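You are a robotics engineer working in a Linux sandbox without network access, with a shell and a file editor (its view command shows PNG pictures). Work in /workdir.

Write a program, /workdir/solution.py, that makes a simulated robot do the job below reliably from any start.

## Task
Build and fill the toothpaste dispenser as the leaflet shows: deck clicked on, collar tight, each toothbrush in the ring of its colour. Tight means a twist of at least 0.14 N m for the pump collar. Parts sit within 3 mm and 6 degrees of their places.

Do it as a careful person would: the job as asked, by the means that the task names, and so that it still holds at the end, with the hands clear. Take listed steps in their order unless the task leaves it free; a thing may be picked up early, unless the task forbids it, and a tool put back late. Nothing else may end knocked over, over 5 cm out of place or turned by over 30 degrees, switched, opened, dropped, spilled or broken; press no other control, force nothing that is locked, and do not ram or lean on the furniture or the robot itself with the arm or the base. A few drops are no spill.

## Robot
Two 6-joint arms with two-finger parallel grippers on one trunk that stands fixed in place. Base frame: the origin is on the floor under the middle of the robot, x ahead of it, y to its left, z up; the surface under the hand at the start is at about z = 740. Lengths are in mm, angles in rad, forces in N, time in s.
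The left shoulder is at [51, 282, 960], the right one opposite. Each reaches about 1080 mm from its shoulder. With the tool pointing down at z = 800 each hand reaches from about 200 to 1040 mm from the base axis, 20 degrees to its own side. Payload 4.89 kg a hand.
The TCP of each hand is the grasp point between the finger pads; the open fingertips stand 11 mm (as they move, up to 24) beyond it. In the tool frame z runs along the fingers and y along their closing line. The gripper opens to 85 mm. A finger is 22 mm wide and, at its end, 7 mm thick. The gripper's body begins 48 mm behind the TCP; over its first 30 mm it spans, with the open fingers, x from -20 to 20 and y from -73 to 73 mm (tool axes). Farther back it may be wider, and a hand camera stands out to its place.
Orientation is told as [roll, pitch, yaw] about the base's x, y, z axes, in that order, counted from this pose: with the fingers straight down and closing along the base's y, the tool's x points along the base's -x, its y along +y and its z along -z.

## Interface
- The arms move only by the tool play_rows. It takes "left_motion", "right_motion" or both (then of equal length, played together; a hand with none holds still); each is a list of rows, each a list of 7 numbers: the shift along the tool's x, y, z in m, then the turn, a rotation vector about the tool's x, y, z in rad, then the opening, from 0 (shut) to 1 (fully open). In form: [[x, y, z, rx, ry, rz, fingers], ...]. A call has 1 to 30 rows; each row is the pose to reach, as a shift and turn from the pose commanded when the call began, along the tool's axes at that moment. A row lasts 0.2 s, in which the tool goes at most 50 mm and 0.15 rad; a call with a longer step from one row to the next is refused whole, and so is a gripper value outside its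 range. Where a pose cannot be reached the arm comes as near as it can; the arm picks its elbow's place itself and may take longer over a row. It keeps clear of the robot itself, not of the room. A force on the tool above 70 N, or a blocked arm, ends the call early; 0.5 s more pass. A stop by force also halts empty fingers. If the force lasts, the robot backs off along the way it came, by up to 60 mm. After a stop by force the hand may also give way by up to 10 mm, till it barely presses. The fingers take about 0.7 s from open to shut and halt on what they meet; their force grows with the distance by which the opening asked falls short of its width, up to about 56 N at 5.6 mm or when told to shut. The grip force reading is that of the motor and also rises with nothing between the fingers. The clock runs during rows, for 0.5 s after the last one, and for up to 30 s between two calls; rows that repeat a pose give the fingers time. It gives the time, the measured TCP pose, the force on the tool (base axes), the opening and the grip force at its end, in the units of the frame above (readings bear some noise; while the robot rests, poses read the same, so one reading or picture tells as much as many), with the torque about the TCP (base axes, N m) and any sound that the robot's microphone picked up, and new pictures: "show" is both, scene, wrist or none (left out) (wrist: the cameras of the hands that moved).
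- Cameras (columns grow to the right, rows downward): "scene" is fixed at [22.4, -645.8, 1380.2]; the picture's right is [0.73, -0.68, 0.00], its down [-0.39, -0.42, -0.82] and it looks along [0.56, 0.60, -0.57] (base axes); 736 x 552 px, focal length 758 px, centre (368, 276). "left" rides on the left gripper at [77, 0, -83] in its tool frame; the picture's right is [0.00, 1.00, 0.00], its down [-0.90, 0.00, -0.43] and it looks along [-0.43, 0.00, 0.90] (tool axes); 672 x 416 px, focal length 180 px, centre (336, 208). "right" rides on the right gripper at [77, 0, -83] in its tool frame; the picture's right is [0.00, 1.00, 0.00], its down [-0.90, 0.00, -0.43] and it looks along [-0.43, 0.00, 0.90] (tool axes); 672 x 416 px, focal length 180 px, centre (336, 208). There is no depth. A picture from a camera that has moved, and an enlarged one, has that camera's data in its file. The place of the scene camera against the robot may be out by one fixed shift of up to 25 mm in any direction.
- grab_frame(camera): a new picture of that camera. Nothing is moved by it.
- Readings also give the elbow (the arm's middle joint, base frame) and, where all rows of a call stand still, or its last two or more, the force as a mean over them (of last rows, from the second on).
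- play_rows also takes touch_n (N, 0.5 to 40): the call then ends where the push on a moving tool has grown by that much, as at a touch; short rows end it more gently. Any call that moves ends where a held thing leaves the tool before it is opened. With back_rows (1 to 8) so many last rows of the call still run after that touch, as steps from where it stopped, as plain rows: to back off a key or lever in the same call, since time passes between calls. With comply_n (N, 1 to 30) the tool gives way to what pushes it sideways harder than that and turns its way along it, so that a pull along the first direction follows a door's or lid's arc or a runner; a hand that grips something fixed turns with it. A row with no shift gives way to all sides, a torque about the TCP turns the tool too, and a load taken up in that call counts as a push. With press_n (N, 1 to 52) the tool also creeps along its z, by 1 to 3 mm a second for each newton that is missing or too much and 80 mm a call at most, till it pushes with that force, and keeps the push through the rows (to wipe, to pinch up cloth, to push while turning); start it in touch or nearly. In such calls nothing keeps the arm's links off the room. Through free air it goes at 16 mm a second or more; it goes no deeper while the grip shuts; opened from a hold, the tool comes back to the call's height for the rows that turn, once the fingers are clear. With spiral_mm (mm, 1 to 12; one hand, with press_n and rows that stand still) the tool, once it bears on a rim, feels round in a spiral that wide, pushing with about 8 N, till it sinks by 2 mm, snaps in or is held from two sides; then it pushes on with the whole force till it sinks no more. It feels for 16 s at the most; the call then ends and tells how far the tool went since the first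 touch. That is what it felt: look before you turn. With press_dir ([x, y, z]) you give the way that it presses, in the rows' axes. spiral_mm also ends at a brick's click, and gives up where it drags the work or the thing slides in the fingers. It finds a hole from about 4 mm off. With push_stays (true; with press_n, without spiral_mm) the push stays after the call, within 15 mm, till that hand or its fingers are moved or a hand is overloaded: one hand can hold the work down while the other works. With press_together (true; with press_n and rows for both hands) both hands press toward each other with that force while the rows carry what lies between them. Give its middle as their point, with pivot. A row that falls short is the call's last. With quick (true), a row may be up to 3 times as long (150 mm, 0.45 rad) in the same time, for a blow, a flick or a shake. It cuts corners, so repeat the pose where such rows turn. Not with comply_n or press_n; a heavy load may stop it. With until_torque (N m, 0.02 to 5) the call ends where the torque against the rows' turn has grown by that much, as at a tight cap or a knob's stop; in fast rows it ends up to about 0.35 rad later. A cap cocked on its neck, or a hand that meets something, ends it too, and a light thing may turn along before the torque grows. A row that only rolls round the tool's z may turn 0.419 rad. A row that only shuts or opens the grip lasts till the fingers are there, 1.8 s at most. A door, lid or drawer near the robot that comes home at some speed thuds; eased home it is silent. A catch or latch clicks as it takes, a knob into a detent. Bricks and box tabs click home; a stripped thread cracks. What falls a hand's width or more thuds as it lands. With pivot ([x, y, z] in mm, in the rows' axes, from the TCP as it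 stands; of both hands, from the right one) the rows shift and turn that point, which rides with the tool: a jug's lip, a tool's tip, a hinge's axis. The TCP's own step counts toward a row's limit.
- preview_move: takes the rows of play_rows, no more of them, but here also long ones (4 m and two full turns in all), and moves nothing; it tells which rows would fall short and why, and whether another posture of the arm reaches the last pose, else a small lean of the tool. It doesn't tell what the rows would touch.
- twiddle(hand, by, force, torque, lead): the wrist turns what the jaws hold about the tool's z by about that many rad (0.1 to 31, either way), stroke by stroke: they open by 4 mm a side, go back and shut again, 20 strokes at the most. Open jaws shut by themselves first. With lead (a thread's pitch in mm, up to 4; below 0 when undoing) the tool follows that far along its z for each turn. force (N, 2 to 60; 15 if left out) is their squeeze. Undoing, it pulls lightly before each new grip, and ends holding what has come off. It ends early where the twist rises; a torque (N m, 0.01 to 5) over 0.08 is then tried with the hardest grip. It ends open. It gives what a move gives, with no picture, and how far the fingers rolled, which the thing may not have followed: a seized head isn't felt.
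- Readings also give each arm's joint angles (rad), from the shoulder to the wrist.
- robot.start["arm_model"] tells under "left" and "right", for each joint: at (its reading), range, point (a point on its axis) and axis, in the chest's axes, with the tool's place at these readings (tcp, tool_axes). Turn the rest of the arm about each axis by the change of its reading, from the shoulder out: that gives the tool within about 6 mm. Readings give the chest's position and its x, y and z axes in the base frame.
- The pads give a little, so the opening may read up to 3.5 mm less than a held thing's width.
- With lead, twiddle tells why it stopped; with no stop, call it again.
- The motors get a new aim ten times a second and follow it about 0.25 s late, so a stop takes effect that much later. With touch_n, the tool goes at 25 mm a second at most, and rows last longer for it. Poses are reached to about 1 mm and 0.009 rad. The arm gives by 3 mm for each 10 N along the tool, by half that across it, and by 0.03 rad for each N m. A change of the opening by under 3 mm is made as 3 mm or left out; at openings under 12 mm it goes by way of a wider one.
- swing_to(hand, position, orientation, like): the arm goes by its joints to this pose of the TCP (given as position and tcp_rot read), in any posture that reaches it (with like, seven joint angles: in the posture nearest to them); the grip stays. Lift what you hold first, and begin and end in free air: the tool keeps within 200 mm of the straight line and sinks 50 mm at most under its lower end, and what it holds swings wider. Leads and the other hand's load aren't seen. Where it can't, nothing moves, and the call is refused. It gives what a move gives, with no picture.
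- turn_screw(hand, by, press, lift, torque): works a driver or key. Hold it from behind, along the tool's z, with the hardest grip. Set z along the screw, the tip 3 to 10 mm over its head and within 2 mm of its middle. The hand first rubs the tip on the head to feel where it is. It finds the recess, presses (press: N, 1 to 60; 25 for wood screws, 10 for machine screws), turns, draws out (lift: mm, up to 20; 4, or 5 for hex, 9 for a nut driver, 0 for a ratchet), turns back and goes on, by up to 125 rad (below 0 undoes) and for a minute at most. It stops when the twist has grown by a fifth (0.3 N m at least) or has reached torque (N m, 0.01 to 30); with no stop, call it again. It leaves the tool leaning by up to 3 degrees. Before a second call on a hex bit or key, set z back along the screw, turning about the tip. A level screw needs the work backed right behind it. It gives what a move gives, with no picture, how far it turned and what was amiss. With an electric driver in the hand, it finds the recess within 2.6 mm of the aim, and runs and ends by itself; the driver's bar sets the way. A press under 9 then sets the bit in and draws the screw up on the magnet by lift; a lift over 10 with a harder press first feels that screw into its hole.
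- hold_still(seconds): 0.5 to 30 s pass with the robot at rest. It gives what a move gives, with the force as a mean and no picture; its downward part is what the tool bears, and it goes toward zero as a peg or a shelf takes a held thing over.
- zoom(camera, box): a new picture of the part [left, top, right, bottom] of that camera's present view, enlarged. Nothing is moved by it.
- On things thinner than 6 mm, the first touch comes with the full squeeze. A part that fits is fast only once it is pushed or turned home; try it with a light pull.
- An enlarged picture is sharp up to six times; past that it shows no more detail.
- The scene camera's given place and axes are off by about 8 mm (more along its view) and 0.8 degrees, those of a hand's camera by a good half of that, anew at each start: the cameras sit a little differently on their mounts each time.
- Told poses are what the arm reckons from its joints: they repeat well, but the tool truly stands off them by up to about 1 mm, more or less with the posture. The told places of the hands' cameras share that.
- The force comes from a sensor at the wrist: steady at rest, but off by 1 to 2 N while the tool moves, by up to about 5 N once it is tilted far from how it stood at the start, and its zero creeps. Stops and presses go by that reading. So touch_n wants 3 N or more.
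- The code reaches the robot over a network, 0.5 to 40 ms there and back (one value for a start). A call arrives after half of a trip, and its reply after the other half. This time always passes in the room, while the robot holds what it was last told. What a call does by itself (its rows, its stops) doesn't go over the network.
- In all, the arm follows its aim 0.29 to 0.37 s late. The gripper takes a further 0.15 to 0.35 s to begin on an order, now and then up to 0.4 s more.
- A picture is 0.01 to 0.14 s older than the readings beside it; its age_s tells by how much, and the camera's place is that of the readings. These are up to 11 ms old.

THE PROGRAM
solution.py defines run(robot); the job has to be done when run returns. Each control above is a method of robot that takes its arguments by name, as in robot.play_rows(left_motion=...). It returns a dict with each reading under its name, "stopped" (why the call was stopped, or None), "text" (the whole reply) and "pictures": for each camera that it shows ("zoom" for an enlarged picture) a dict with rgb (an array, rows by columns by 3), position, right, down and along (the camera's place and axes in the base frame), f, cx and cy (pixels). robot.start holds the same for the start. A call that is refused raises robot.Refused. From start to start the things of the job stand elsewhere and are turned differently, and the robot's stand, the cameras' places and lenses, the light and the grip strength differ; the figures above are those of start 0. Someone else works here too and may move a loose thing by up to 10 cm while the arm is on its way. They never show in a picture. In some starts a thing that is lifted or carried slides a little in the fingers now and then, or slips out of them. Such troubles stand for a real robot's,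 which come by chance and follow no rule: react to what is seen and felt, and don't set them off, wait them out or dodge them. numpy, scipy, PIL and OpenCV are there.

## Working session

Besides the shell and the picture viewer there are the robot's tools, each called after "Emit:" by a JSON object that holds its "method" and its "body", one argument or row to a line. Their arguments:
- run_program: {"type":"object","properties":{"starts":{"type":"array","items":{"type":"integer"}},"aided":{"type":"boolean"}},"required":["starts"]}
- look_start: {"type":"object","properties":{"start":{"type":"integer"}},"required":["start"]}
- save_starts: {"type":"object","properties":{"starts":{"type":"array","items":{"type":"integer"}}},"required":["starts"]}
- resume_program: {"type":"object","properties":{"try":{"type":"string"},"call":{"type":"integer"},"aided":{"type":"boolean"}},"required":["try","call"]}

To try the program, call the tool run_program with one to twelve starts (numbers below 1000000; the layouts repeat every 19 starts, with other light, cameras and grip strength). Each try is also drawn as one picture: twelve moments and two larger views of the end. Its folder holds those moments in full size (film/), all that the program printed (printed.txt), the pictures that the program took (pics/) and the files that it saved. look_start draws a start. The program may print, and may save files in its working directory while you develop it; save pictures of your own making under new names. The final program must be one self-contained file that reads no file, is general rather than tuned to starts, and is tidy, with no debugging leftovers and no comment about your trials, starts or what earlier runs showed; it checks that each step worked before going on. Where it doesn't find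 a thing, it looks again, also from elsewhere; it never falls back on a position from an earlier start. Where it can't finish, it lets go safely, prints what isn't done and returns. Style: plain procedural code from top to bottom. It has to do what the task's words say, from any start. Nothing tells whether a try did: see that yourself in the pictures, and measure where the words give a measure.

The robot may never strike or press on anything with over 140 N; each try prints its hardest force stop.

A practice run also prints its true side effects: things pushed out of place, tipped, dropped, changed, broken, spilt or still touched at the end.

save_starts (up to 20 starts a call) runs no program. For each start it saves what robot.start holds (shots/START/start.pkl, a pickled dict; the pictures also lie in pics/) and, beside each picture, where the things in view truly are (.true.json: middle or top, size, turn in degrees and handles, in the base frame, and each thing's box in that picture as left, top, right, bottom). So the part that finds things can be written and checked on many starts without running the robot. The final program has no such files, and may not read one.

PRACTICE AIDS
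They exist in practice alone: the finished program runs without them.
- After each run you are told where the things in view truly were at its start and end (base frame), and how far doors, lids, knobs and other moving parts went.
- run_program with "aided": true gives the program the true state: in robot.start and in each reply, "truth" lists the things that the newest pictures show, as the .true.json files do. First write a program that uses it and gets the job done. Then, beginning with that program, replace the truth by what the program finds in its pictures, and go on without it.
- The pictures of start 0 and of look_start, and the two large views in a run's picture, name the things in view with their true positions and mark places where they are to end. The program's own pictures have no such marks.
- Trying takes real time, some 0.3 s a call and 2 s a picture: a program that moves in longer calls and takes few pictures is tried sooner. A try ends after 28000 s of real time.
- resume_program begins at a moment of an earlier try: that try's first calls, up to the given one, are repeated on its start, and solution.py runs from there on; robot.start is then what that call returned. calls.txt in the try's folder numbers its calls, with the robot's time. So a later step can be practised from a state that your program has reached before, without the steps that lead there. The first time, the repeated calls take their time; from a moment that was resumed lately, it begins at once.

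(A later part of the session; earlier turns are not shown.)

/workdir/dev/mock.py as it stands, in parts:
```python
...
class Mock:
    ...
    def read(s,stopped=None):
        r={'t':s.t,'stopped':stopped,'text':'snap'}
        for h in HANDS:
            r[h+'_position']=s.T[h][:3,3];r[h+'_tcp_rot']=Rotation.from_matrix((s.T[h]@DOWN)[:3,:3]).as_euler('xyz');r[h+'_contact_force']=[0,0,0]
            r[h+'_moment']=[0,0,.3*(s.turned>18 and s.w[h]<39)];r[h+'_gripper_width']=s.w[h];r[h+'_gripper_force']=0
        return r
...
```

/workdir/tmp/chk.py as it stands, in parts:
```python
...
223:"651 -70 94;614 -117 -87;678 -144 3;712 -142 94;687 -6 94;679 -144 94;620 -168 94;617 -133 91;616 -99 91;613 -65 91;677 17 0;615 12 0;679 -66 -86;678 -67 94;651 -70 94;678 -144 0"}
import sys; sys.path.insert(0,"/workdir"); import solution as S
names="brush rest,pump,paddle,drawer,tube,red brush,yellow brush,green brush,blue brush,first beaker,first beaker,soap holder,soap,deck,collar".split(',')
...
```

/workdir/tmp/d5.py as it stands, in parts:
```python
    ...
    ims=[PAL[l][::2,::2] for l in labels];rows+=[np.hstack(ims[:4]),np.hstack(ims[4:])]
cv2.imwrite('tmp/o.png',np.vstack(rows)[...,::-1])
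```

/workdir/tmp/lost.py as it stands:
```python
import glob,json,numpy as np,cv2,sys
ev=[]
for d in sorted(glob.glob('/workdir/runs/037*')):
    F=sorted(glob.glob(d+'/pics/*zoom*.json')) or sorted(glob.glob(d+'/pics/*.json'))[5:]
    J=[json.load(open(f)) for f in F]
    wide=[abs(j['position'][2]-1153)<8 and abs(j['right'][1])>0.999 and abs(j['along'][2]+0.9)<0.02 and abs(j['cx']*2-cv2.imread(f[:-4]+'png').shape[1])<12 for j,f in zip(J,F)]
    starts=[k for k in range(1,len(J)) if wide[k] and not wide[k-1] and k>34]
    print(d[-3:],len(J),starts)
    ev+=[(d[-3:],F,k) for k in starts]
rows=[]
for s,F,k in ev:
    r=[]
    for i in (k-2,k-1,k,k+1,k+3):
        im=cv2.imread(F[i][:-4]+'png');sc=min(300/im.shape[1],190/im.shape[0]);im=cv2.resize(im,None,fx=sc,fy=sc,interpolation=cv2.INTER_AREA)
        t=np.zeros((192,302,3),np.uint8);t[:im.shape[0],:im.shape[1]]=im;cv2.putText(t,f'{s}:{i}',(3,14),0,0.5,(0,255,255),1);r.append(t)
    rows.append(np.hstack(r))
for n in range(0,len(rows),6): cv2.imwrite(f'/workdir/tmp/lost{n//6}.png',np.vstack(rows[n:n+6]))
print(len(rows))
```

View /workdir/tmp/lost0.png

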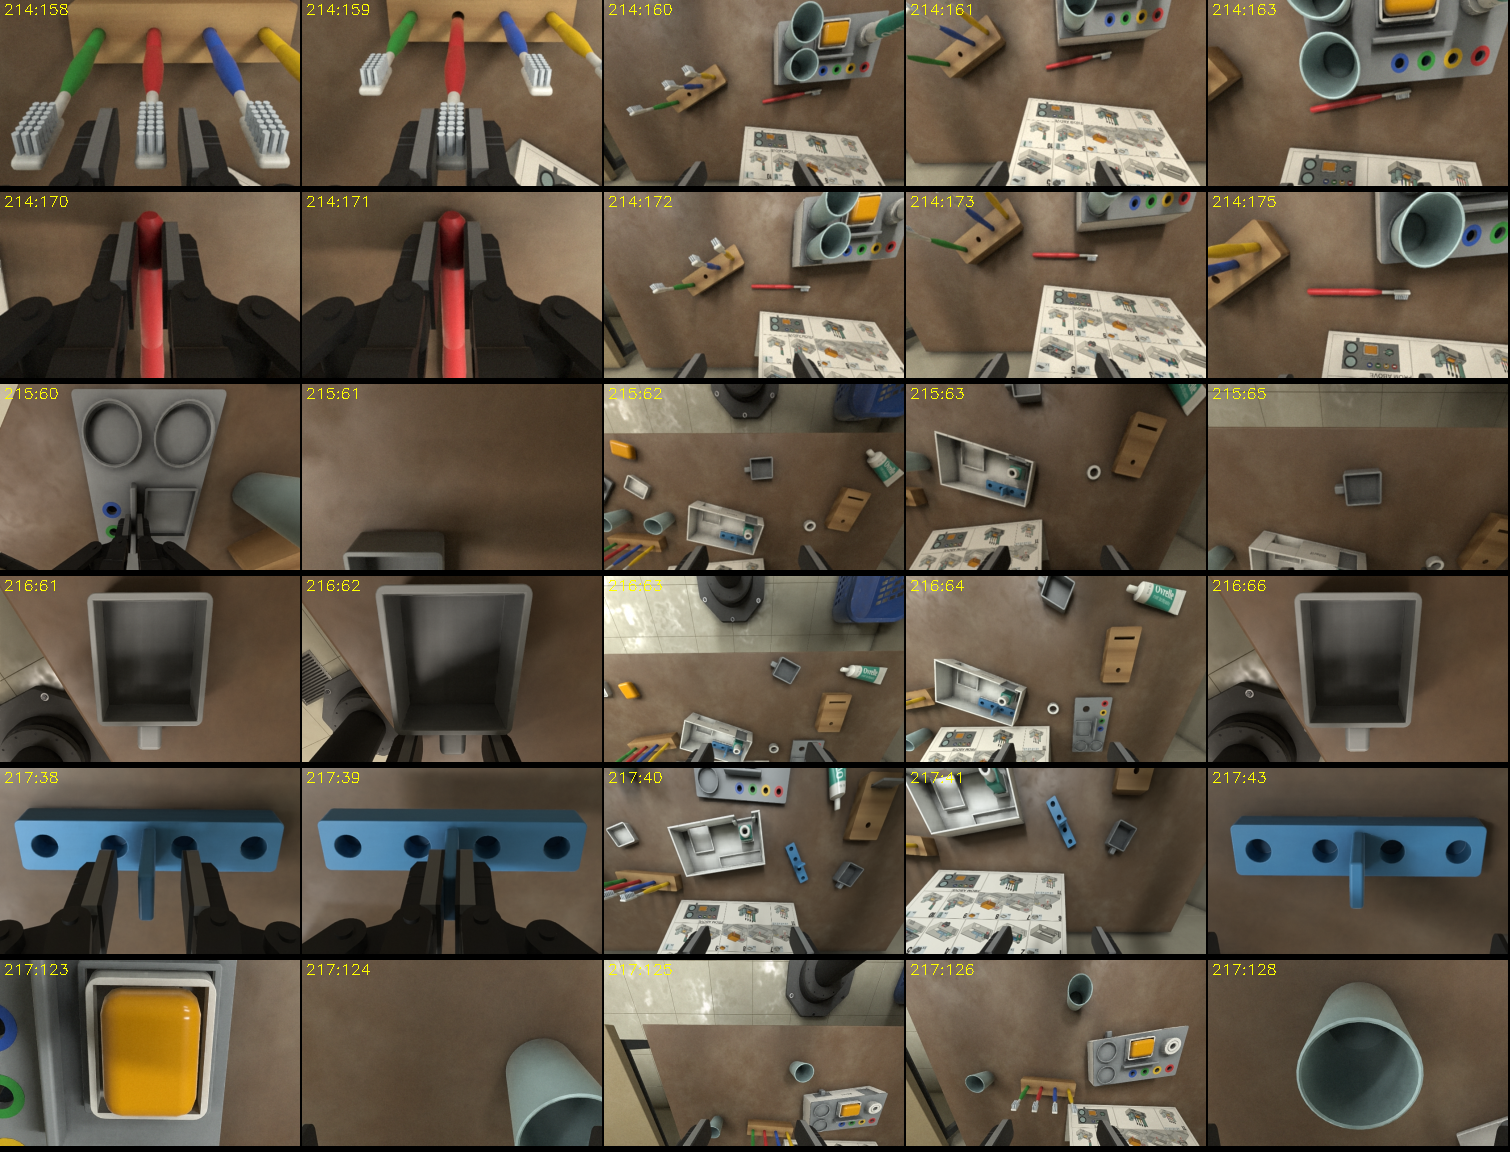

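View /workdir/tmp/lost1.png

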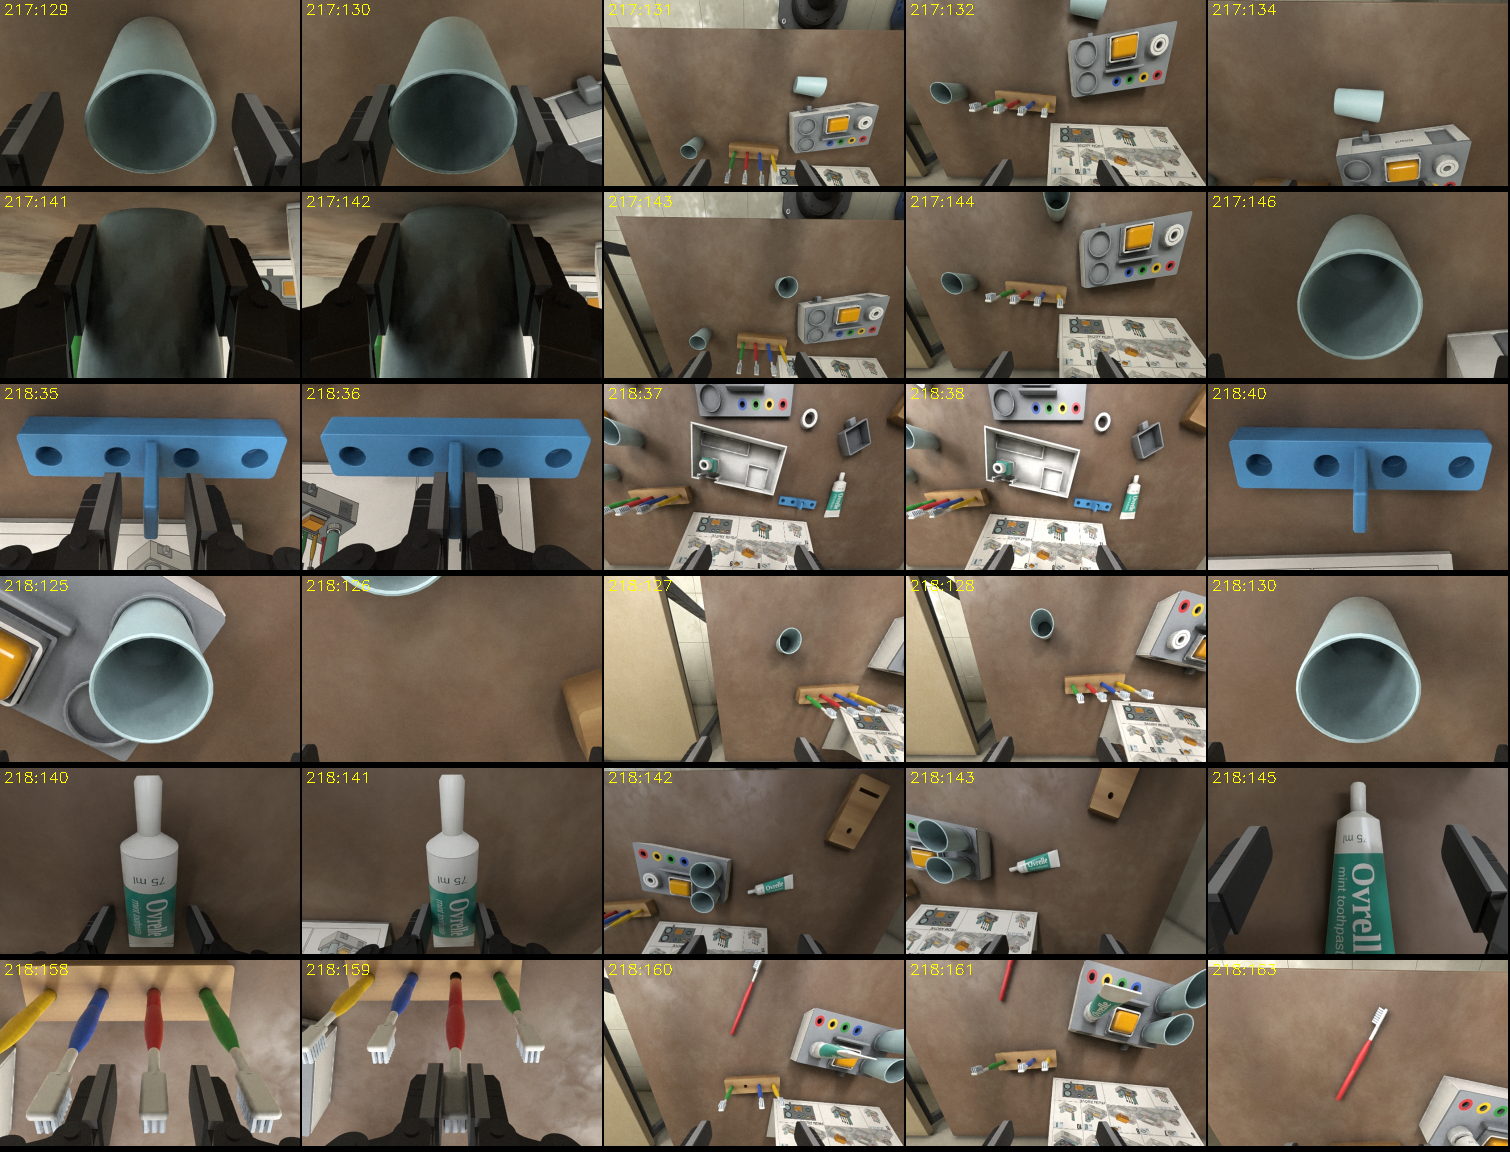

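View /workdir/tmp/lost2.png

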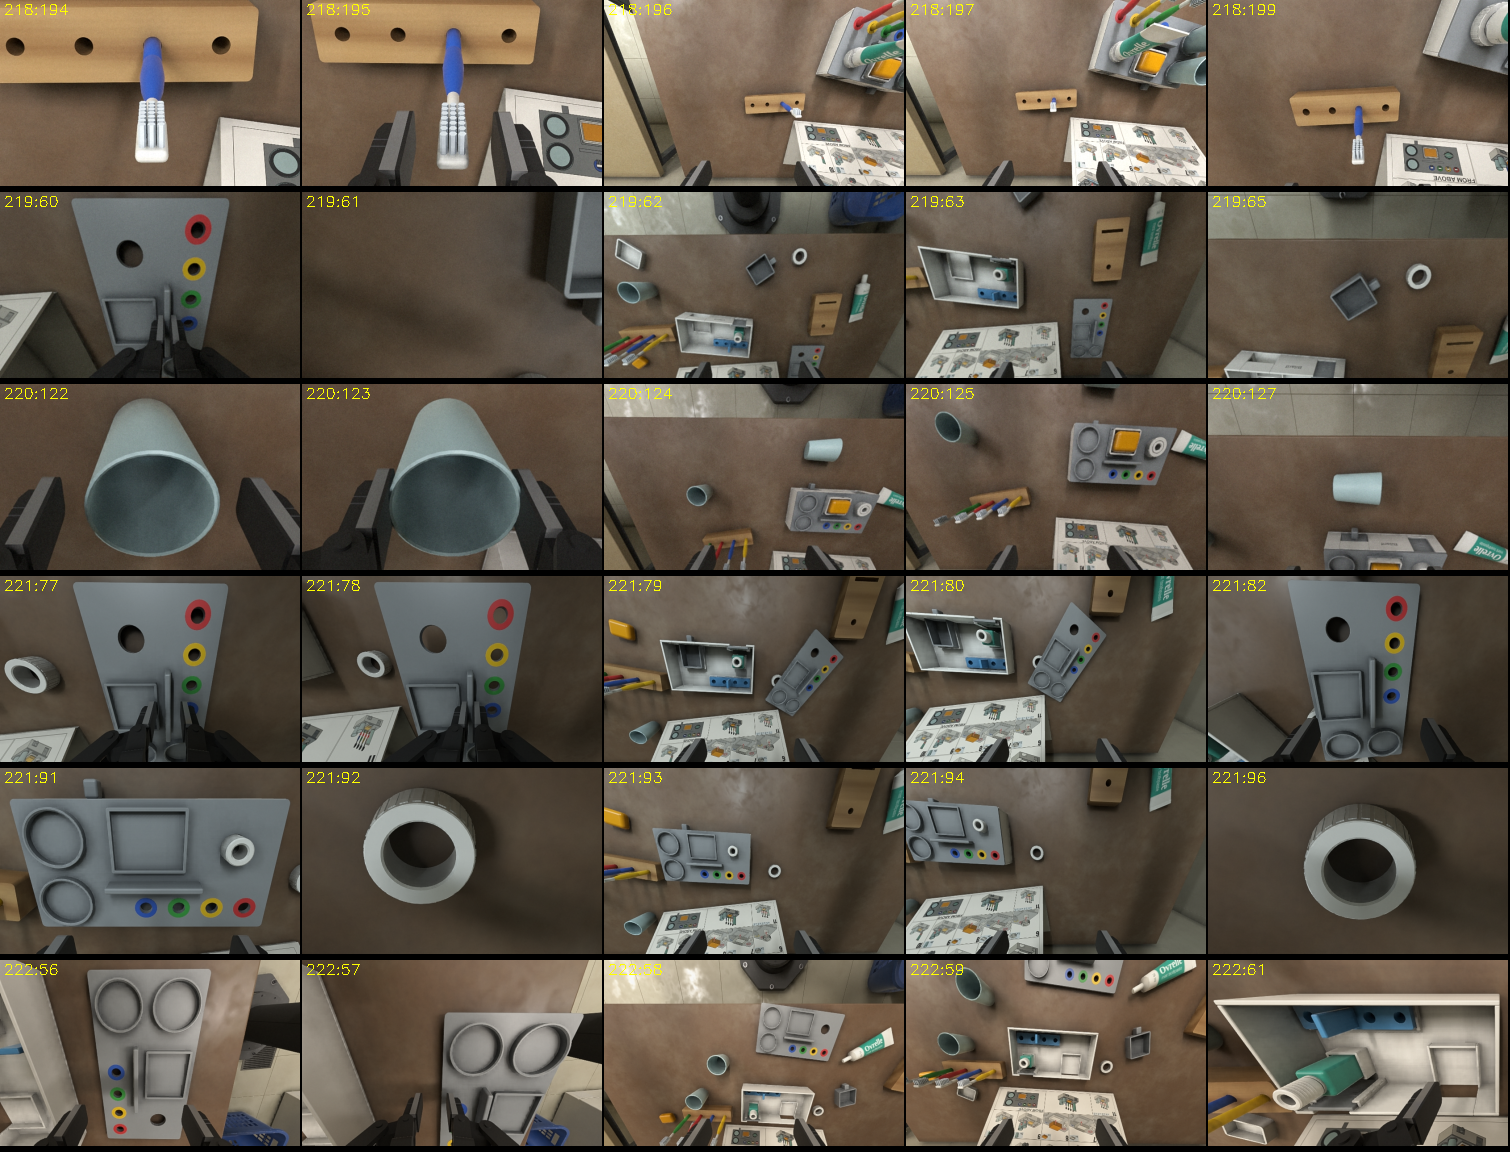

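View /workdir/tmp/lost3.png

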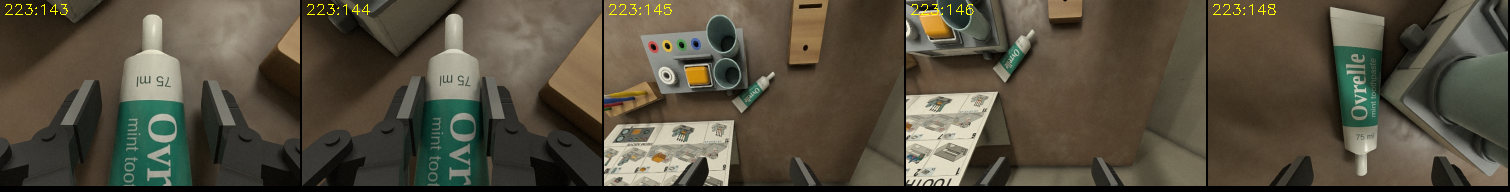

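Emit:
{"method": "run_program", "body": {
  "starts": [224,225,226,227,228,229,230]
}}

```text
start 224: the program ran to its end; ended at 3874 s after 2811 calls; force stops 0; side effects: none; picture: runs/038_start224/film.png
truly, at the start (base frame, mm): dispenser case middle [746.0, -51.0, 771.0], turned -99.0 degrees; brush rest middle [890.0, 259.0, 767.0], turned 112.0 degrees; paste pump middle [527.0, 210.0, 781.0], turned 150.0 degrees; push paddle middle [588.0, 336.0, 772.0], turned -100.0 degrees; floss drawer middle [658.0, 138.0, 755.0], turned -98.0 degrees; mint toothpaste middle [761.0, 254.0, 753.0], turned 140.0 degrees; red toothbrush middle [712.0, -330.0, 837.0], turned -115.0 degrees; yellow toothbrush middle [751.0, -249.0, 837.0], turned -115.0 degrees; green toothbrush middle [693.0, -371.0, 837.0], turned -115.0 degrees; blue toothbrush middle [732.0, -289.0, 837.0], turned -115.0 degrees; small beaker middle [874.0, -391.0, 779.0], turned 75.0 degrees; small beaker middle [602.0, -475.0, 779.0], turned 100.0 degrees; soap holder middle [602.0, -330.0, 748.0], turned -39.0 degrees; amber soap middle [783.0, -459.0, 752.0], turned 171.0 degrees; top deck middle [565.0, -66.0, 756.0], turned -98.0 degrees; pump collar middle [757.0, 362.0, 748.0], turned 177.0 degrees
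truly, at the end (base frame, mm): dispenser case middle [747.0, -53.0, 771.0], turned -99.0 degrees; brush rest middle [793.0, -16.0, 771.0], turned 81.0 degrees; paste pump middle [738.0, 25.0, 785.0], turned 80.0 degrees; push paddle middle [704.0, 31.0, 772.0], turned -99.0 degrees; floss drawer middle [698.0, -106.0, 759.0], turned -99.0 degrees; mint toothpaste middle [738.0, 24.0, 881.0], turned 81.0 degrees; red toothbrush middle [800.0, 35.0, 840.0], turned -99.0 degrees; yellow toothbrush middle [794.0, 2.0, 840.0], turned -99.0 degrees; green toothbrush middle [788.0, -32.0, 840.0], turned -99.0 degrees; blue toothbrush middle [783.0, -65.0, 840.0], turned -99.0 degrees; small beaker middle [764.0, -141.0, 847.0], turned 92.0 degrees; small beaker middle [703.0, -132.0, 847.0], turned 116.0 degrees; soap holder middle [719.0, -50.0, 816.0], turned -99.0 degrees; amber soap middle [719.0, -50.0, 824.0], turned -99.0 degrees; top deck middle [747.0, -53.0, 812.0], turned -99.0 degrees; pump collar middle [738.0, 25.0, 817.0], turned -163.0 degrees
The dispenser is built and filled.

start 225: the program ran to its end; ended at 1405 s after 758 calls; force stops 0; side effects: none; picture: runs/038_start225/film.png
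truly, at the start (base frame, mm): dispenser case middle [643.0, -134.0, 771.0], turned 65.0 degrees; brush rest middle [676.0, 44.0, 767.0], turned -169.0 degrees; paste pump middle [413.0, 149.0, 781.0], turned -99.0 degrees; push paddle middle [625.0, 247.0, 772.0], turned -82.0 degrees; floss drawer middle [479.0, 47.0, 755.0], turned -19.0 degrees; mint toothpaste middle [632.0, 149.0, 753.0], turned 102.0 degrees; red toothbrush middle [678.0, -407.0, 837.0], turned -70.0 degrees; yellow toothbrush middle [648.0, -322.0, 837.0], turned -70.0 degrees; green toothbrush middle [693.0, -450.0, 837.0], turned -70.0 degrees; blue toothbrush middle [663.0, -365.0, 837.0], turned -70.0 degrees; small beaker middle [802.0, -479.0, 779.0], turned 4.0 degrees; small beaker middle [560.0, -480.0, 779.0], turned -41.0 degrees; soap holder middle [523.0, -390.0, 748.0], turned 26.0 degrees; amber soap middle [705.0, -564.0, 752.0], turned -118.0 degrees; top deck middle [447.0, -148.0, 756.0], turned -93.0 degrees; pump collar middle [433.0, 215.0, 748.0], turned -7.0 degrees
truly, at the end (base frame, mm): dispenser case middle [630.0, -134.0, 771.0], turned 66.0 degrees; brush rest middle [575.0, -160.0, 771.0], turned -113.0 degrees; paste pump middle [619.0, -213.0, 785.0], turned 156.0 degrees; push paddle middle [651.0, -227.0, 772.0], turned 66.0 degrees; floss drawer middle [690.0, -96.0, 759.0], turned 66.0 degrees; mint toothpaste middle [619.0, -213.0, 881.0], turned 66.0 degrees; red toothbrush middle [557.0, -207.0, 840.0], turned 66.0 degrees; yellow toothbrush middle [571.0, -177.0, 840.0], turned 65.0 degrees; green toothbrush middle [585.0, -145.0, 840.0], turned 65.0 degrees; blue toothbrush middle [598.0, -115.0, 840.0], turned 65.0 degrees; small beaker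 middle [691.0, -70.0, 847.0], turned 45.0 degrees; small beaker middle [636.0, -45.0, 847.0], turned -3.0 degrees; soap holder middle [655.0, -144.0, 816.0], turned 66.0 degrees; amber soap middle [654.0, -144.0, 824.0], turned -115.0 degrees; top deck middle [630.0, -134.0, 812.0], turned 66.0 degrees; pump collar middle [619.0, -213.0, 817.0], turned -26.0 degrees
The dispenser is built and filled.

start 226: the program ran to its end; ended at 1426 s after 784 calls; force stops 0; side effects: none; picture: runs/038_start226/film.png
truly, at the start (base frame, mm): dispenser case middle [667.0, 64.0, 771.0], turned -87.0 degrees; brush rest middle [744.0, 317.0, 767.0], turned 97.0 degrees; paste pump middle [623.0, 355.0, 781.0], turned 109.0 degrees; push paddle middle [569.0, 472.0, 772.0], turned -90.0 degrees; floss drawer middle [627.0, 269.0, 755.0], turned -36.0 degrees; mint toothpaste middle [499.0, 216.0, 753.0], turned 62.0 degrees; red toothbrush middle [743.0, -265.0, 837.0], turned -90.0 degrees; yellow toothbrush middle [743.0, -175.0, 837.0], turned -90.0 degrees; green toothbrush middle [743.0, -310.0, 837.0], turned -90.0 degrees; blue toothbrush middle [743.0, -220.0, 837.0], turned -90.0 degrees; small beaker middle [814.0, 63.0, 779.0], turned -149.0 degrees; small beaker middle [639.0, -290.0, 779.0], turned 72.0 degrees; soap holder middle [489.0, -181.0, 748.0], turned 161.0 degrees; amber soap middle [845.0, -212.0, 752.0], turned -20.0 degrees; top deck middle [510.0, 40.0, 756.0], turned -90.0 degrees; pump collar middle [499.0, 432.0, 748.0], turned -81.0 degrees
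truly, at the end (base frame, mm): dispenser case middle [668.0, 64.0, 771.0], turned -86.0 degrees; brush rest middle [705.0, 111.0, 771.0], turned 94.0 degrees; paste pump middle [641.0, 138.0, 785.0], turned 2.0 degrees; push paddle middle [607.0, 135.0, 772.0], turned -86.0 degrees; floss drawer middle [632.0, 1.0, 759.0], turned -86.0 degrees; mint toothpaste middle [641.0, 138.0, 881.0], turned 94.0 degrees; red toothbrush middle [699.0, 162.0, 840.0], turned -86.0 degrees; yellow toothbrush middle [701.0, 128.0, 840.0], turned -86.0 degrees; green toothbrush middle [703.0, 94.0, 840.0], turned -87.0 degrees; blue toothbrush middle [706.0, 59.0, 840.0], turned -87.0 degrees; small beaker middle [704.0, -18.0, 847.0], turned -152.0 degrees; small beaker middle [642.0, -23.0, 847.0], turned 85.0 degrees; soap holder middle [640.0, 60.0, 816.0], turned 94.0 degrees; amber soap middle [640.0, 60.0, 824.0], turned -87.0 degrees; top deck middle [668.0, 64.0, 812.0], turned -86.0 degrees; pump collar middle [641.0, 138.0, 817.0], turned -109.0 degrees
The dispenser is built and filled.

start 227: the program ran to its end; ended at 1421 s after 764 calls; force stops 0; side effects: none; picture: runs/038_start227/film.png
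truly, at the start (base frame, mm): dispenser case middle [613.0, 36.0, 771.0], turned -91.0 degrees; brush rest middle [737.0, 179.0, 767.0], turned 88.0 degrees; paste pump middle [484.0, 284.0, 781.0], turned -130.0 degrees; push paddle middle [510.0, 425.0, 772.0], turned -90.0 degrees; floss drawer middle [724.0, 412.0, 755.0], turned 165.0 degrees; mint toothpaste middle [427.0, 472.0, 753.0], turned -37.0 degrees; red toothbrush middle [709.0, -212.0, 837.0], turned -91.0 degrees; yellow toothbrush middle [711.0, -122.0, 837.0], turned -91.0 degrees; green toothbrush middle [708.0, -257.0, 837.0], turned -91.0 degrees; blue toothbrush middle [710.0, -167.0, 837.0], turned -91.0 degrees; small beaker middle [597.0, -399.0, 779.0], turned 73.0 degrees; small beaker middle [557.0, -289.0, 779.0], turned -166.0 degrees; soap holder middle [569.0, -170.0, 748.0], turned -87.0 degrees; amber soap middle [734.0, -379.0, 752.0], turned 149.0 degrees; top deck middle [454.0, -9.0, 756.0], turned -90.0 degrees; pump collar middle [731.0, 23.0, 748.0], turned 30.0 degrees
truly, at the end (base frame, mm): dispenser case middle [611.0, 36.0, 771.0], turned -91.0 degrees; brush rest middle [652.0, 81.0, 771.0], turned 89.0 degrees; paste pump middle [590.0, 112.0, 785.0], turned 177.0 degrees; push paddle middle [556.0, 113.0, 772.0], turned -91.0 degrees; floss drawer middle [571.0, -24.0, 759.0], turned -91.0 degrees; mint toothpaste middle [590.0, 112.0, 881.0], turned -90.0 degrees; red toothbrush middle [650.0, 131.0, 840.0], turned -91.0 degrees; yellow toothbrush middle [650.0, 98.0, 840.0], turned -91.0 degrees; green toothbrush middle [649.0, 64.0, 840.0], turned -90.0 degrees; blue toothbrush middle [648.0, 29.0, 840.0], turned -91.0 degrees; small beaker middle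 [580.0, -48.0, 847.0], turned 86.0 degrees; small beaker middle [641.0, -49.0, 847.0], turned -142.0 degrees; soap holder middle [583.0, 35.0, 816.0], turned -91.0 degrees; amber soap middle [583.0, 35.0, 824.0], turned 90.0 degrees; top deck middle [611.0, 36.0, 812.0], turned -91.0 degrees; pump collar middle [590.0, 112.0, 817.0], turned 25.0 degrees
The dispenser is built and filled.

start 228: the program ran to its end; ended at 1372 s after 747 calls; force stops 0; side effects: none; picture: runs/038_start228/film.png
truly, at the start (base frame, mm): dispenser case middle [566.0, 4.0, 771.0], turned 87.0 degrees; brush rest middle [395.0, 214.0, 767.0], turned -14.0 degrees; paste pump middle [513.0, 179.0, 781.0], turned -18.0 degrees; push paddle middle [437.0, 380.0, 772.0], turned -57.0 degrees; floss drawer middle [537.0, 261.0, 755.0], turned 65.0 degrees; mint toothpaste middle [682.0, 188.0, 753.0], turned -7.0 degrees; red toothbrush middle [611.0, -359.0, 837.0], turned -116.0 degrees; yellow toothbrush middle [650.0, -278.0, 837.0], turned -116.0 degrees; green toothbrush middle [591.0, -400.0, 837.0], turned -116.0 degrees; blue toothbrush middle [630.0, -319.0, 837.0], turned -116.0 degrees; small beaker middle [392.0, -206.0, 779.0], turned 122.0 degrees; small beaker middle [377.0, -291.0, 779.0], turned 1.0 degrees; soap holder middle [467.0, -319.0, 748.0], turned 86.0 degrees; amber soap middle [509.0, -231.0, 752.0], turned 131.0 degrees; top deck middle [395.0, -3.0, 756.0], turned -88.0 degrees; pump collar middle [756.0, 320.0, 748.0], turned -63.0 degrees
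truly, at the end (base frame, mm): dispenser case middle [563.0, 5.0, 771.0], turned 87.0 degrees; brush rest middle [521.0, -38.0, 771.0], turned -93.0 degrees; paste pump middle [580.0, -72.0, 785.0], turned 175.0 degrees; push paddle middle [615.0, -74.0, 772.0], turned 87.0 degrees; floss drawer middle [606.0, 63.0, 759.0], turned 87.0 degrees; mint toothpaste middle [581.0, -72.0, 881.0], turned 87.0 degrees; red toothbrush middle [521.0, -89.0, 840.0], turned 87.0 degrees; yellow toothbrush middle [523.0, -56.0, 840.0], turned 87.0 degrees; green toothbrush middle [524.0, -21.0, 840.0], turned 88.0 degrees; blue toothbrush middle [526.0, 14.0, 840.0], turned 87.0 degrees; small beaker middle [599.0, 88.0, 847.0], turned 113.0 degrees; small beaker middle [536.0, 91.0, 847.0], turned 16.0 degrees; soap holder middle [591.0, 6.0, 816.0], turned 87.0 degrees; amber soap middle [591.0, 6.0, 824.0], turned 86.0 degrees; top deck middle [563.0, 5.0, 812.0], turned 87.0 degrees; pump collar middle [580.0, -72.0, 817.0], turned -102.0 degrees
The dispenser is built and filled.

start 229: the program ran to its end; ended at 1459 s after 786 calls; force stops 0; side effects: none; picture: runs/038_start229/film.png
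truly, at the start (base frame, mm): dispenser case middle [678.0, -99.0, 771.0], turned -87.0 degrees; brush rest middle [657.0, 189.0, 767.0], turned 168.0 degrees; paste pump middle [496.0, 371.0, 781.0], turned 128.0 degrees; push paddle middle [567.0, 349.0, 772.0], turned -91.0 degrees; floss drawer middle [837.0, 244.0, 755.0], turned 159.0 degrees; mint toothpaste middle [496.0, 258.0, 753.0], turned -108.0 degrees; red toothbrush middle [717.0, -419.0, 837.0], turned -76.0 degrees; yellow toothbrush middle [695.0, -331.0, 837.0], turned -76.0 degrees; green toothbrush middle [728.0, -462.0, 837.0], turned -76.0 degrees; blue toothbrush middle [706.0, -375.0, 837.0], turned -76.0 degrees; small beaker middle [484.0, -342.0, 779.0], turned -179.0 degrees; small beaker middle [855.0, -331.0, 779.0], turned -43.0 degrees; soap holder middle [792.0, -183.0, 748.0], turned -86.0 degrees; amber soap middle [486.0, -191.0, 752.0], turned 178.0 degrees; top deck middle [503.0, -13.0, 756.0], turned -85.0 degrees; pump collar middle [636.0, 101.0, 748.0], turned -84.0 degrees
truly, at the end (base frame, mm): dispenser case middle [680.0, -99.0, 771.0], turned -87.0 degrees; brush rest middle [718.0, -52.0, 771.0], turned 93.0 degrees; paste pump middle [654.0, -25.0, 785.0], turned 2.0 degrees; push paddle middle [620.0, -26.0, 772.0], turned -87.0 degrees; floss drawer middle [644.0, -162.0, 759.0], turned -87.0 degrees; mint toothpaste middle [654.0, -24.0, 881.0], turned 93.0 degrees; red toothbrush middle [712.0, -2.0, 840.0], turned -87.0 degrees; yellow toothbrush middle [714.0, -36.0, 840.0], turned -88.0 degrees; green toothbrush middle [716.0, -70.0, 840.0], turned -87.0 degrees; blue toothbrush middle [717.0, -103.0, 840.0], turned -88.0 degrees; small beaker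 middle [715.0, -181.0, 847.0], turned -156.0 degrees; small beaker middle [655.0, -185.0, 847.0], turned -44.0 degrees; soap holder middle [652.0, -103.0, 816.0], turned -87.0 degrees; amber soap middle [653.0, -104.0, 824.0], turned 93.0 degrees; top deck middle [680.0, -99.0, 812.0], turned -87.0 degrees; pump collar middle [654.0, -25.0, 817.0], turned -62.0 degrees
The dispenser is built and filled.

start 230: the program ran to its end; ended at 1420 s after 764 calls; force stops 0; side effects: none; picture: runs/038_start230/film.png
truly, at the start (base frame, mm): dispenser case middle [777.0, -165.0, 771.0], turned -97.0 degrees; brush rest middle [984.0, 40.0, 767.0], turned 56.0 degrees; paste pump middle [632.0, 352.0, 781.0], turned 151.0 degrees; push paddle middle [709.0, 263.0, 772.0], turned -99.0 degrees; floss drawer middle [761.0, 19.0, 755.0], turned -93.0 degrees; mint toothpaste middle [651.0, 85.0, 753.0], turned -11.0 degrees; red toothbrush middle [814.0, -427.0, 837.0], turned -72.0 degrees; yellow toothbrush middle [786.0, -342.0, 837.0], turned -72.0 degrees; green toothbrush middle [829.0, -470.0, 837.0], turned -72.0 degrees; blue toothbrush middle [800.0, -384.0, 837.0], turned -72.0 degrees; small beaker middle [850.0, -595.0, 779.0], turned -15.0 degrees; small beaker middle [689.0, -471.0, 779.0], turned 66.0 degrees; soap holder middle [562.0, -434.0, 748.0], turned 17.0 degrees; amber soap middle [659.0, -387.0, 752.0], turned -26.0 degrees; top deck middle [606.0, -142.0, 756.0], turned -93.0 degrees; pump collar middle [554.0, 69.0, 748.0], turned -39.0 degrees
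truly, at the end (base frame, mm): dispenser case middle [777.0, -165.0, 771.0], turned -97.0 degrees; brush rest middle [822.0, -126.0, 771.0], turned 83.0 degrees; paste pump middle [764.0, -87.0, 785.0], turned 82.0 degrees; push paddle middle [731.0, -83.0, 772.0], turned -97.0 degrees; floss drawer middle [731.0, -221.0, 759.0], turned -97.0 degrees; mint toothpaste middle [764.0, -88.0, 881.0], turned 83.0 degrees; red toothbrush middle [825.0, -75.0, 840.0], turned -98.0 degrees; yellow toothbrush middle [822.0, -108.0, 840.0], turned -97.0 degrees; green toothbrush middle [817.0, -142.0, 840.0], turned -97.0 degrees; blue toothbrush middle [813.0, -176.0, 840.0], turned -99.0 degrees; small beaker middle [798.0, -253.0, 847.0], turned -7.0 degrees; small beaker middle [736.0, -245.0, 847.0], turned 84.0 degrees; soap holder middle [749.0, -164.0, 816.0], turned 83.0 degrees; amber soap middle [748.0, -165.0, 824.0], turned 84.0 degrees; top deck middle [777.0, -165.0, 812.0], turned -97.0 degrees; pump collar middle [764.0, -87.0, 817.0], turned -17.0 degrees
The dispenser is built and filled.
```

```bash
cd /workdir && python3 - <<'E'
import itertools
L=[l.split() for l in open('runs/038_start224/calls.txt')]
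z=0;last=0;out=[]
for n,t,_,c in L:
    if c=='zoom':
        z+=1
        if int(n)-last>25: out.append(f'z{z} calls {last}-{n} t={L[last-1][1]}-{t}')
        last=int(n)
print('\n'.join(out),z)
E
```

```text
z106 calls 353-2314 t=715.1-2896.6
z133 calls 2393-2487 t=3084.8-3293.3 241
```

View /workdir/runs/038_start224/film.png

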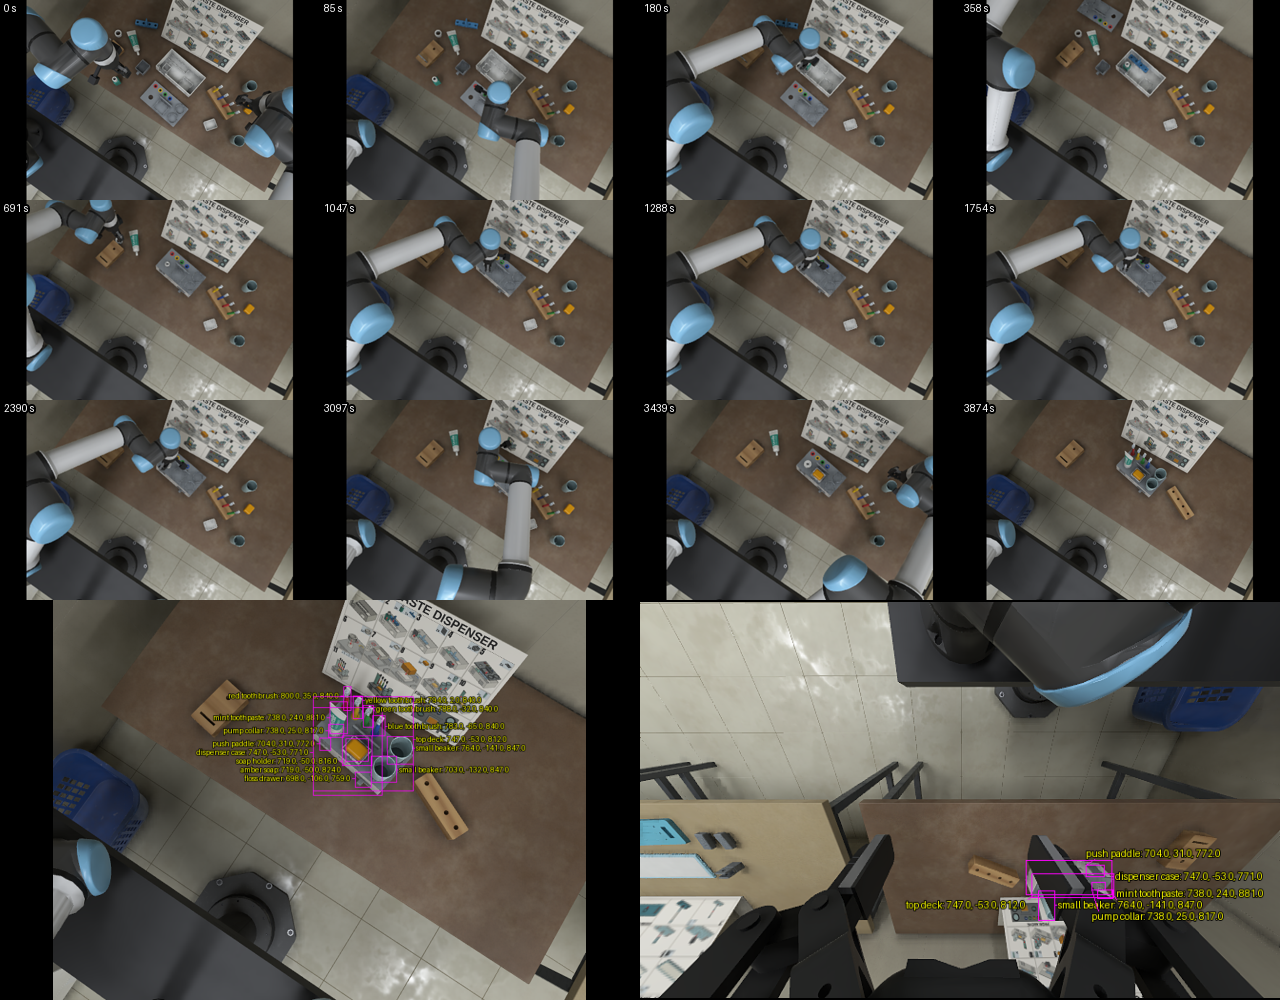

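```bash
cd /workdir && python3 - <<'E'
import glob,cv2,numpy as np
F=sorted(glob.glob('runs/038_start224/pics/*zoom*.png'),key=lambda f:int(f.split('/')[-1].split('_')[0]))
T=[]
for i in list(range(86,107))+[107,108,109,110,112,114,116,118,120,122,124,127,130,134]:
    im=cv2.imread(F[i]);sc=min(210/im.shape[1],140/im.shape[0]);im=cv2.resize(im,None,fx=sc,fy=sc,interpolation=cv2.INTER_AREA)
    t=np.zeros((142,212,3),np.uint8);t[:im.shape[0],:im.shape[1]]=im;cv2.putText(t,f'{i}',(3,14),0,0.5,(0,255,255),1);T.append(t)
cv2.imwrite('tmp/o.png',np.vstack([np.hstack(T[k:k+7]) for k in range(0,35,7)]))
L=[l.split() for l in open('runs/038_start224/calls.txt')]
import re
for a,b in((353,2314),(2393,2487)):
    s=''.join(l[3][0] for l in L[a:b]);print(re.sub(r'(phhh){2,}',lambda m:f'[{len(m.group(0))//4}]',s).replace('hhh','H'))
E
```

```text
ppppppHppppphpppHpp[20]ppHpp[20]ppHpp[20]ppHpp[20]ppHpp[20]ppHpp[20]ppHpp[20]ppHpp[20]ppHpp[20]ppHppppphppppHpp[20]ppHpp[20]ppHpp[20]ppHpp[20]ppHpp[20]ppHpp[20]ppHpp[20]ppHppppphpppHpp[20]ppHpp[20]ppHpp[20]ppHpp[20]ppHpp[20]ppHpp[20]pppppz
ppppppHppppphpppHppppphppppHppppphpppHppppphppppHppp[7]pppz
```

View /workdir/tmp/o.png

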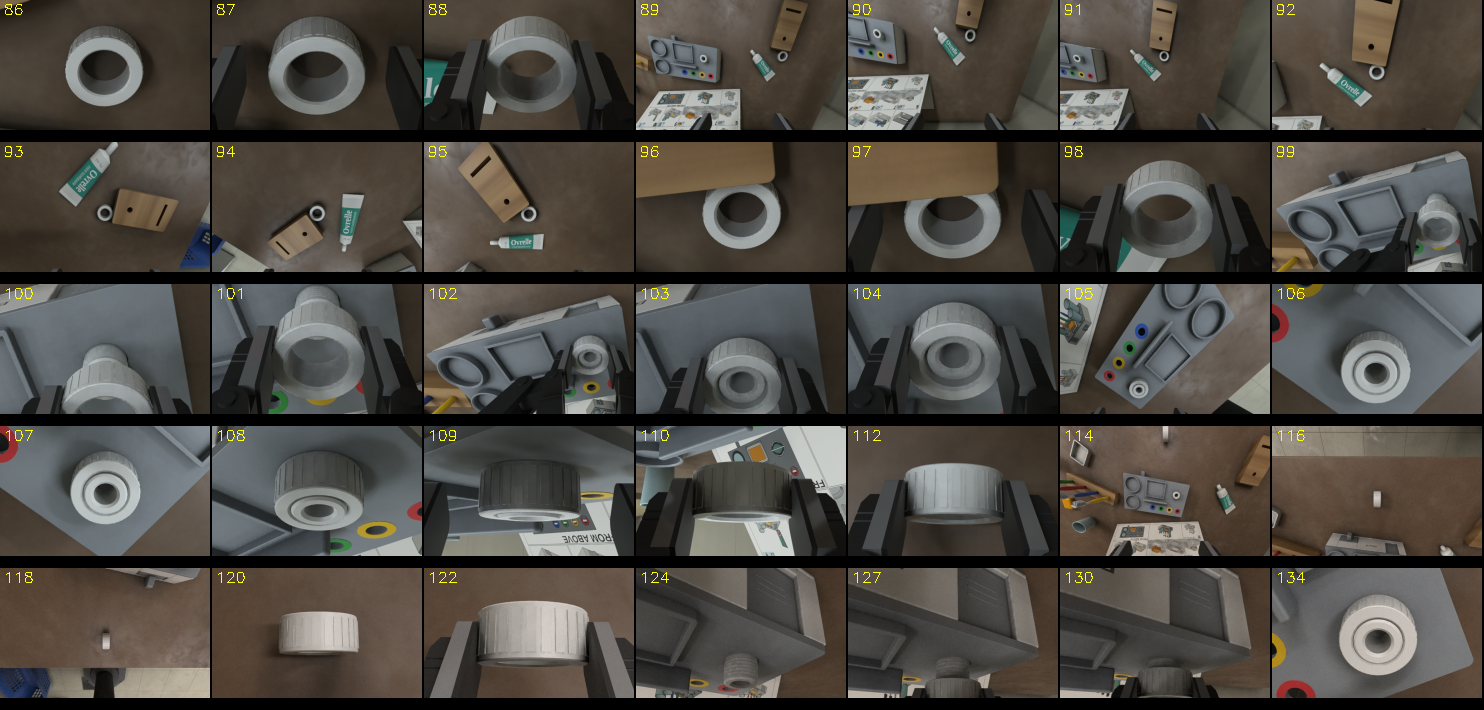

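```bash
cd /workdir && python3 - <<'E'
s=open('tmp/chk.py').read()
s=s.replace('import sys;','''D={224:"747 -53 -99;793 -16 81;738 25 80;704 31 -99;698 -106 -99;738 24 81;800 35 -99;794 2 -99;788 -32 -99;783 -65 -99;764 -141 0;703 -132 0;719 -50 -99;719 -50 -99;747 -53 -99;738 25 0",
225:"630 -134 66;575 -160 -113;619 -213 156;651 -227 66;690 -96 66;619 -213 66;557 -207 66;571 -177 65;585 -145 65;598 -115 65;691 -70 0;636 -45 0;655 -144 66;654 -144 -115;630 -134 66;619 -213 0",
226:"668 64 -86;705 111 94;641 138 2;607 135 -86;632 1 -86;641 138 94;699 162 -86;701 128 -86;703 94 -87;706 59 -87;704 -18 0;642 -23 0;640 60 94;640 60 -87;668 64 -86;641 138 0",
227:"611 36 -91;652 81 89;590 112 177;556 113 -91;571 -24 -91;590 112 -90;650 131 -91;650 98 -91;649 64 -90;648 29 -91;580 -48 0;641 -49 0;583 35 -91;583 35 90;611 36 -91;590 112 0",
228:"563 5 87;521 -38 -93;580 -72 175;615 -74 87;606 63 87;581 -72 87;521 -89 87;523 -56 87;524 -21 88;526 14 87;599 88 0;536 91 0;591 6 87;591 6 86;563 5 87;580 -72 0",
229:"680 -99 -87;718 -52 93;654 -25 2;620 -26 -87;644 -162 -87;654 -24 93;712 -2 -87;714 -36 -88;716 -70 -87;717 -103 -88;715 -181 0;655 -185 0;652 -103 -87;653 -104 93;680 -99 -87;654 -25 0",
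230:"777 -165 -97;822 -126 83;764 -87 82;731 -83 -97;731 -221 -97;764 -88 83;825 -75 -98;822 -108 -97;817 -142 -97;813 -176 -99;798 -253 0;736 -245 0;749 -164 83;748 -165 84;777 -165 -97;764 -87 0"}
import sys;''');open('tmp/chk2.py','w').write(s)
s=open('tmp/lost.py').read().replace('037*','038*').replace('(k-2,k-1,k,k+1,k+3)','(k-2,k-1,k,k+3)').replace('300/','210/').replace('190/','130/').replace('(192,302,3)','(132,212,3)').replace('len(rows),6','len(rows),12').replace('n+6','n+12');open('tmp/lost2.py','w').write(s)
E
PYTHONDONTWRITEBYTECODE=1 python3 tmp/chk2.py; python3 tmp/lost2.py; cmp solution.py runs/038_start230/solution.py && cmp solution.py runs/037_start212/solution.py && echo same solution
```

```text
224 worst 1.7 mm (tube), 1 deg (pump)
225 worst 2.4 mm (soap), 1 deg (brush rest)
226 worst 1.6 mm (blue brush), 2 deg (pump)
227 worst 1.6 mm (first beaker), 2 deg (pump)
228 worst 1.3 mm (yellow brush), 2 deg (pump)
229 worst 1.8 mm (soap), 1 deg (pump)
230 worst 1.7 mm (soap), 2 deg (blue brush)
224 241 [59, 75, 78, 225]
225 203 [83]
226 210 [132]
227 208 [130]
228 209 []
229 212 [65]
230 201 []
8
same solution
```

View /workdir/tmp/lost0.png

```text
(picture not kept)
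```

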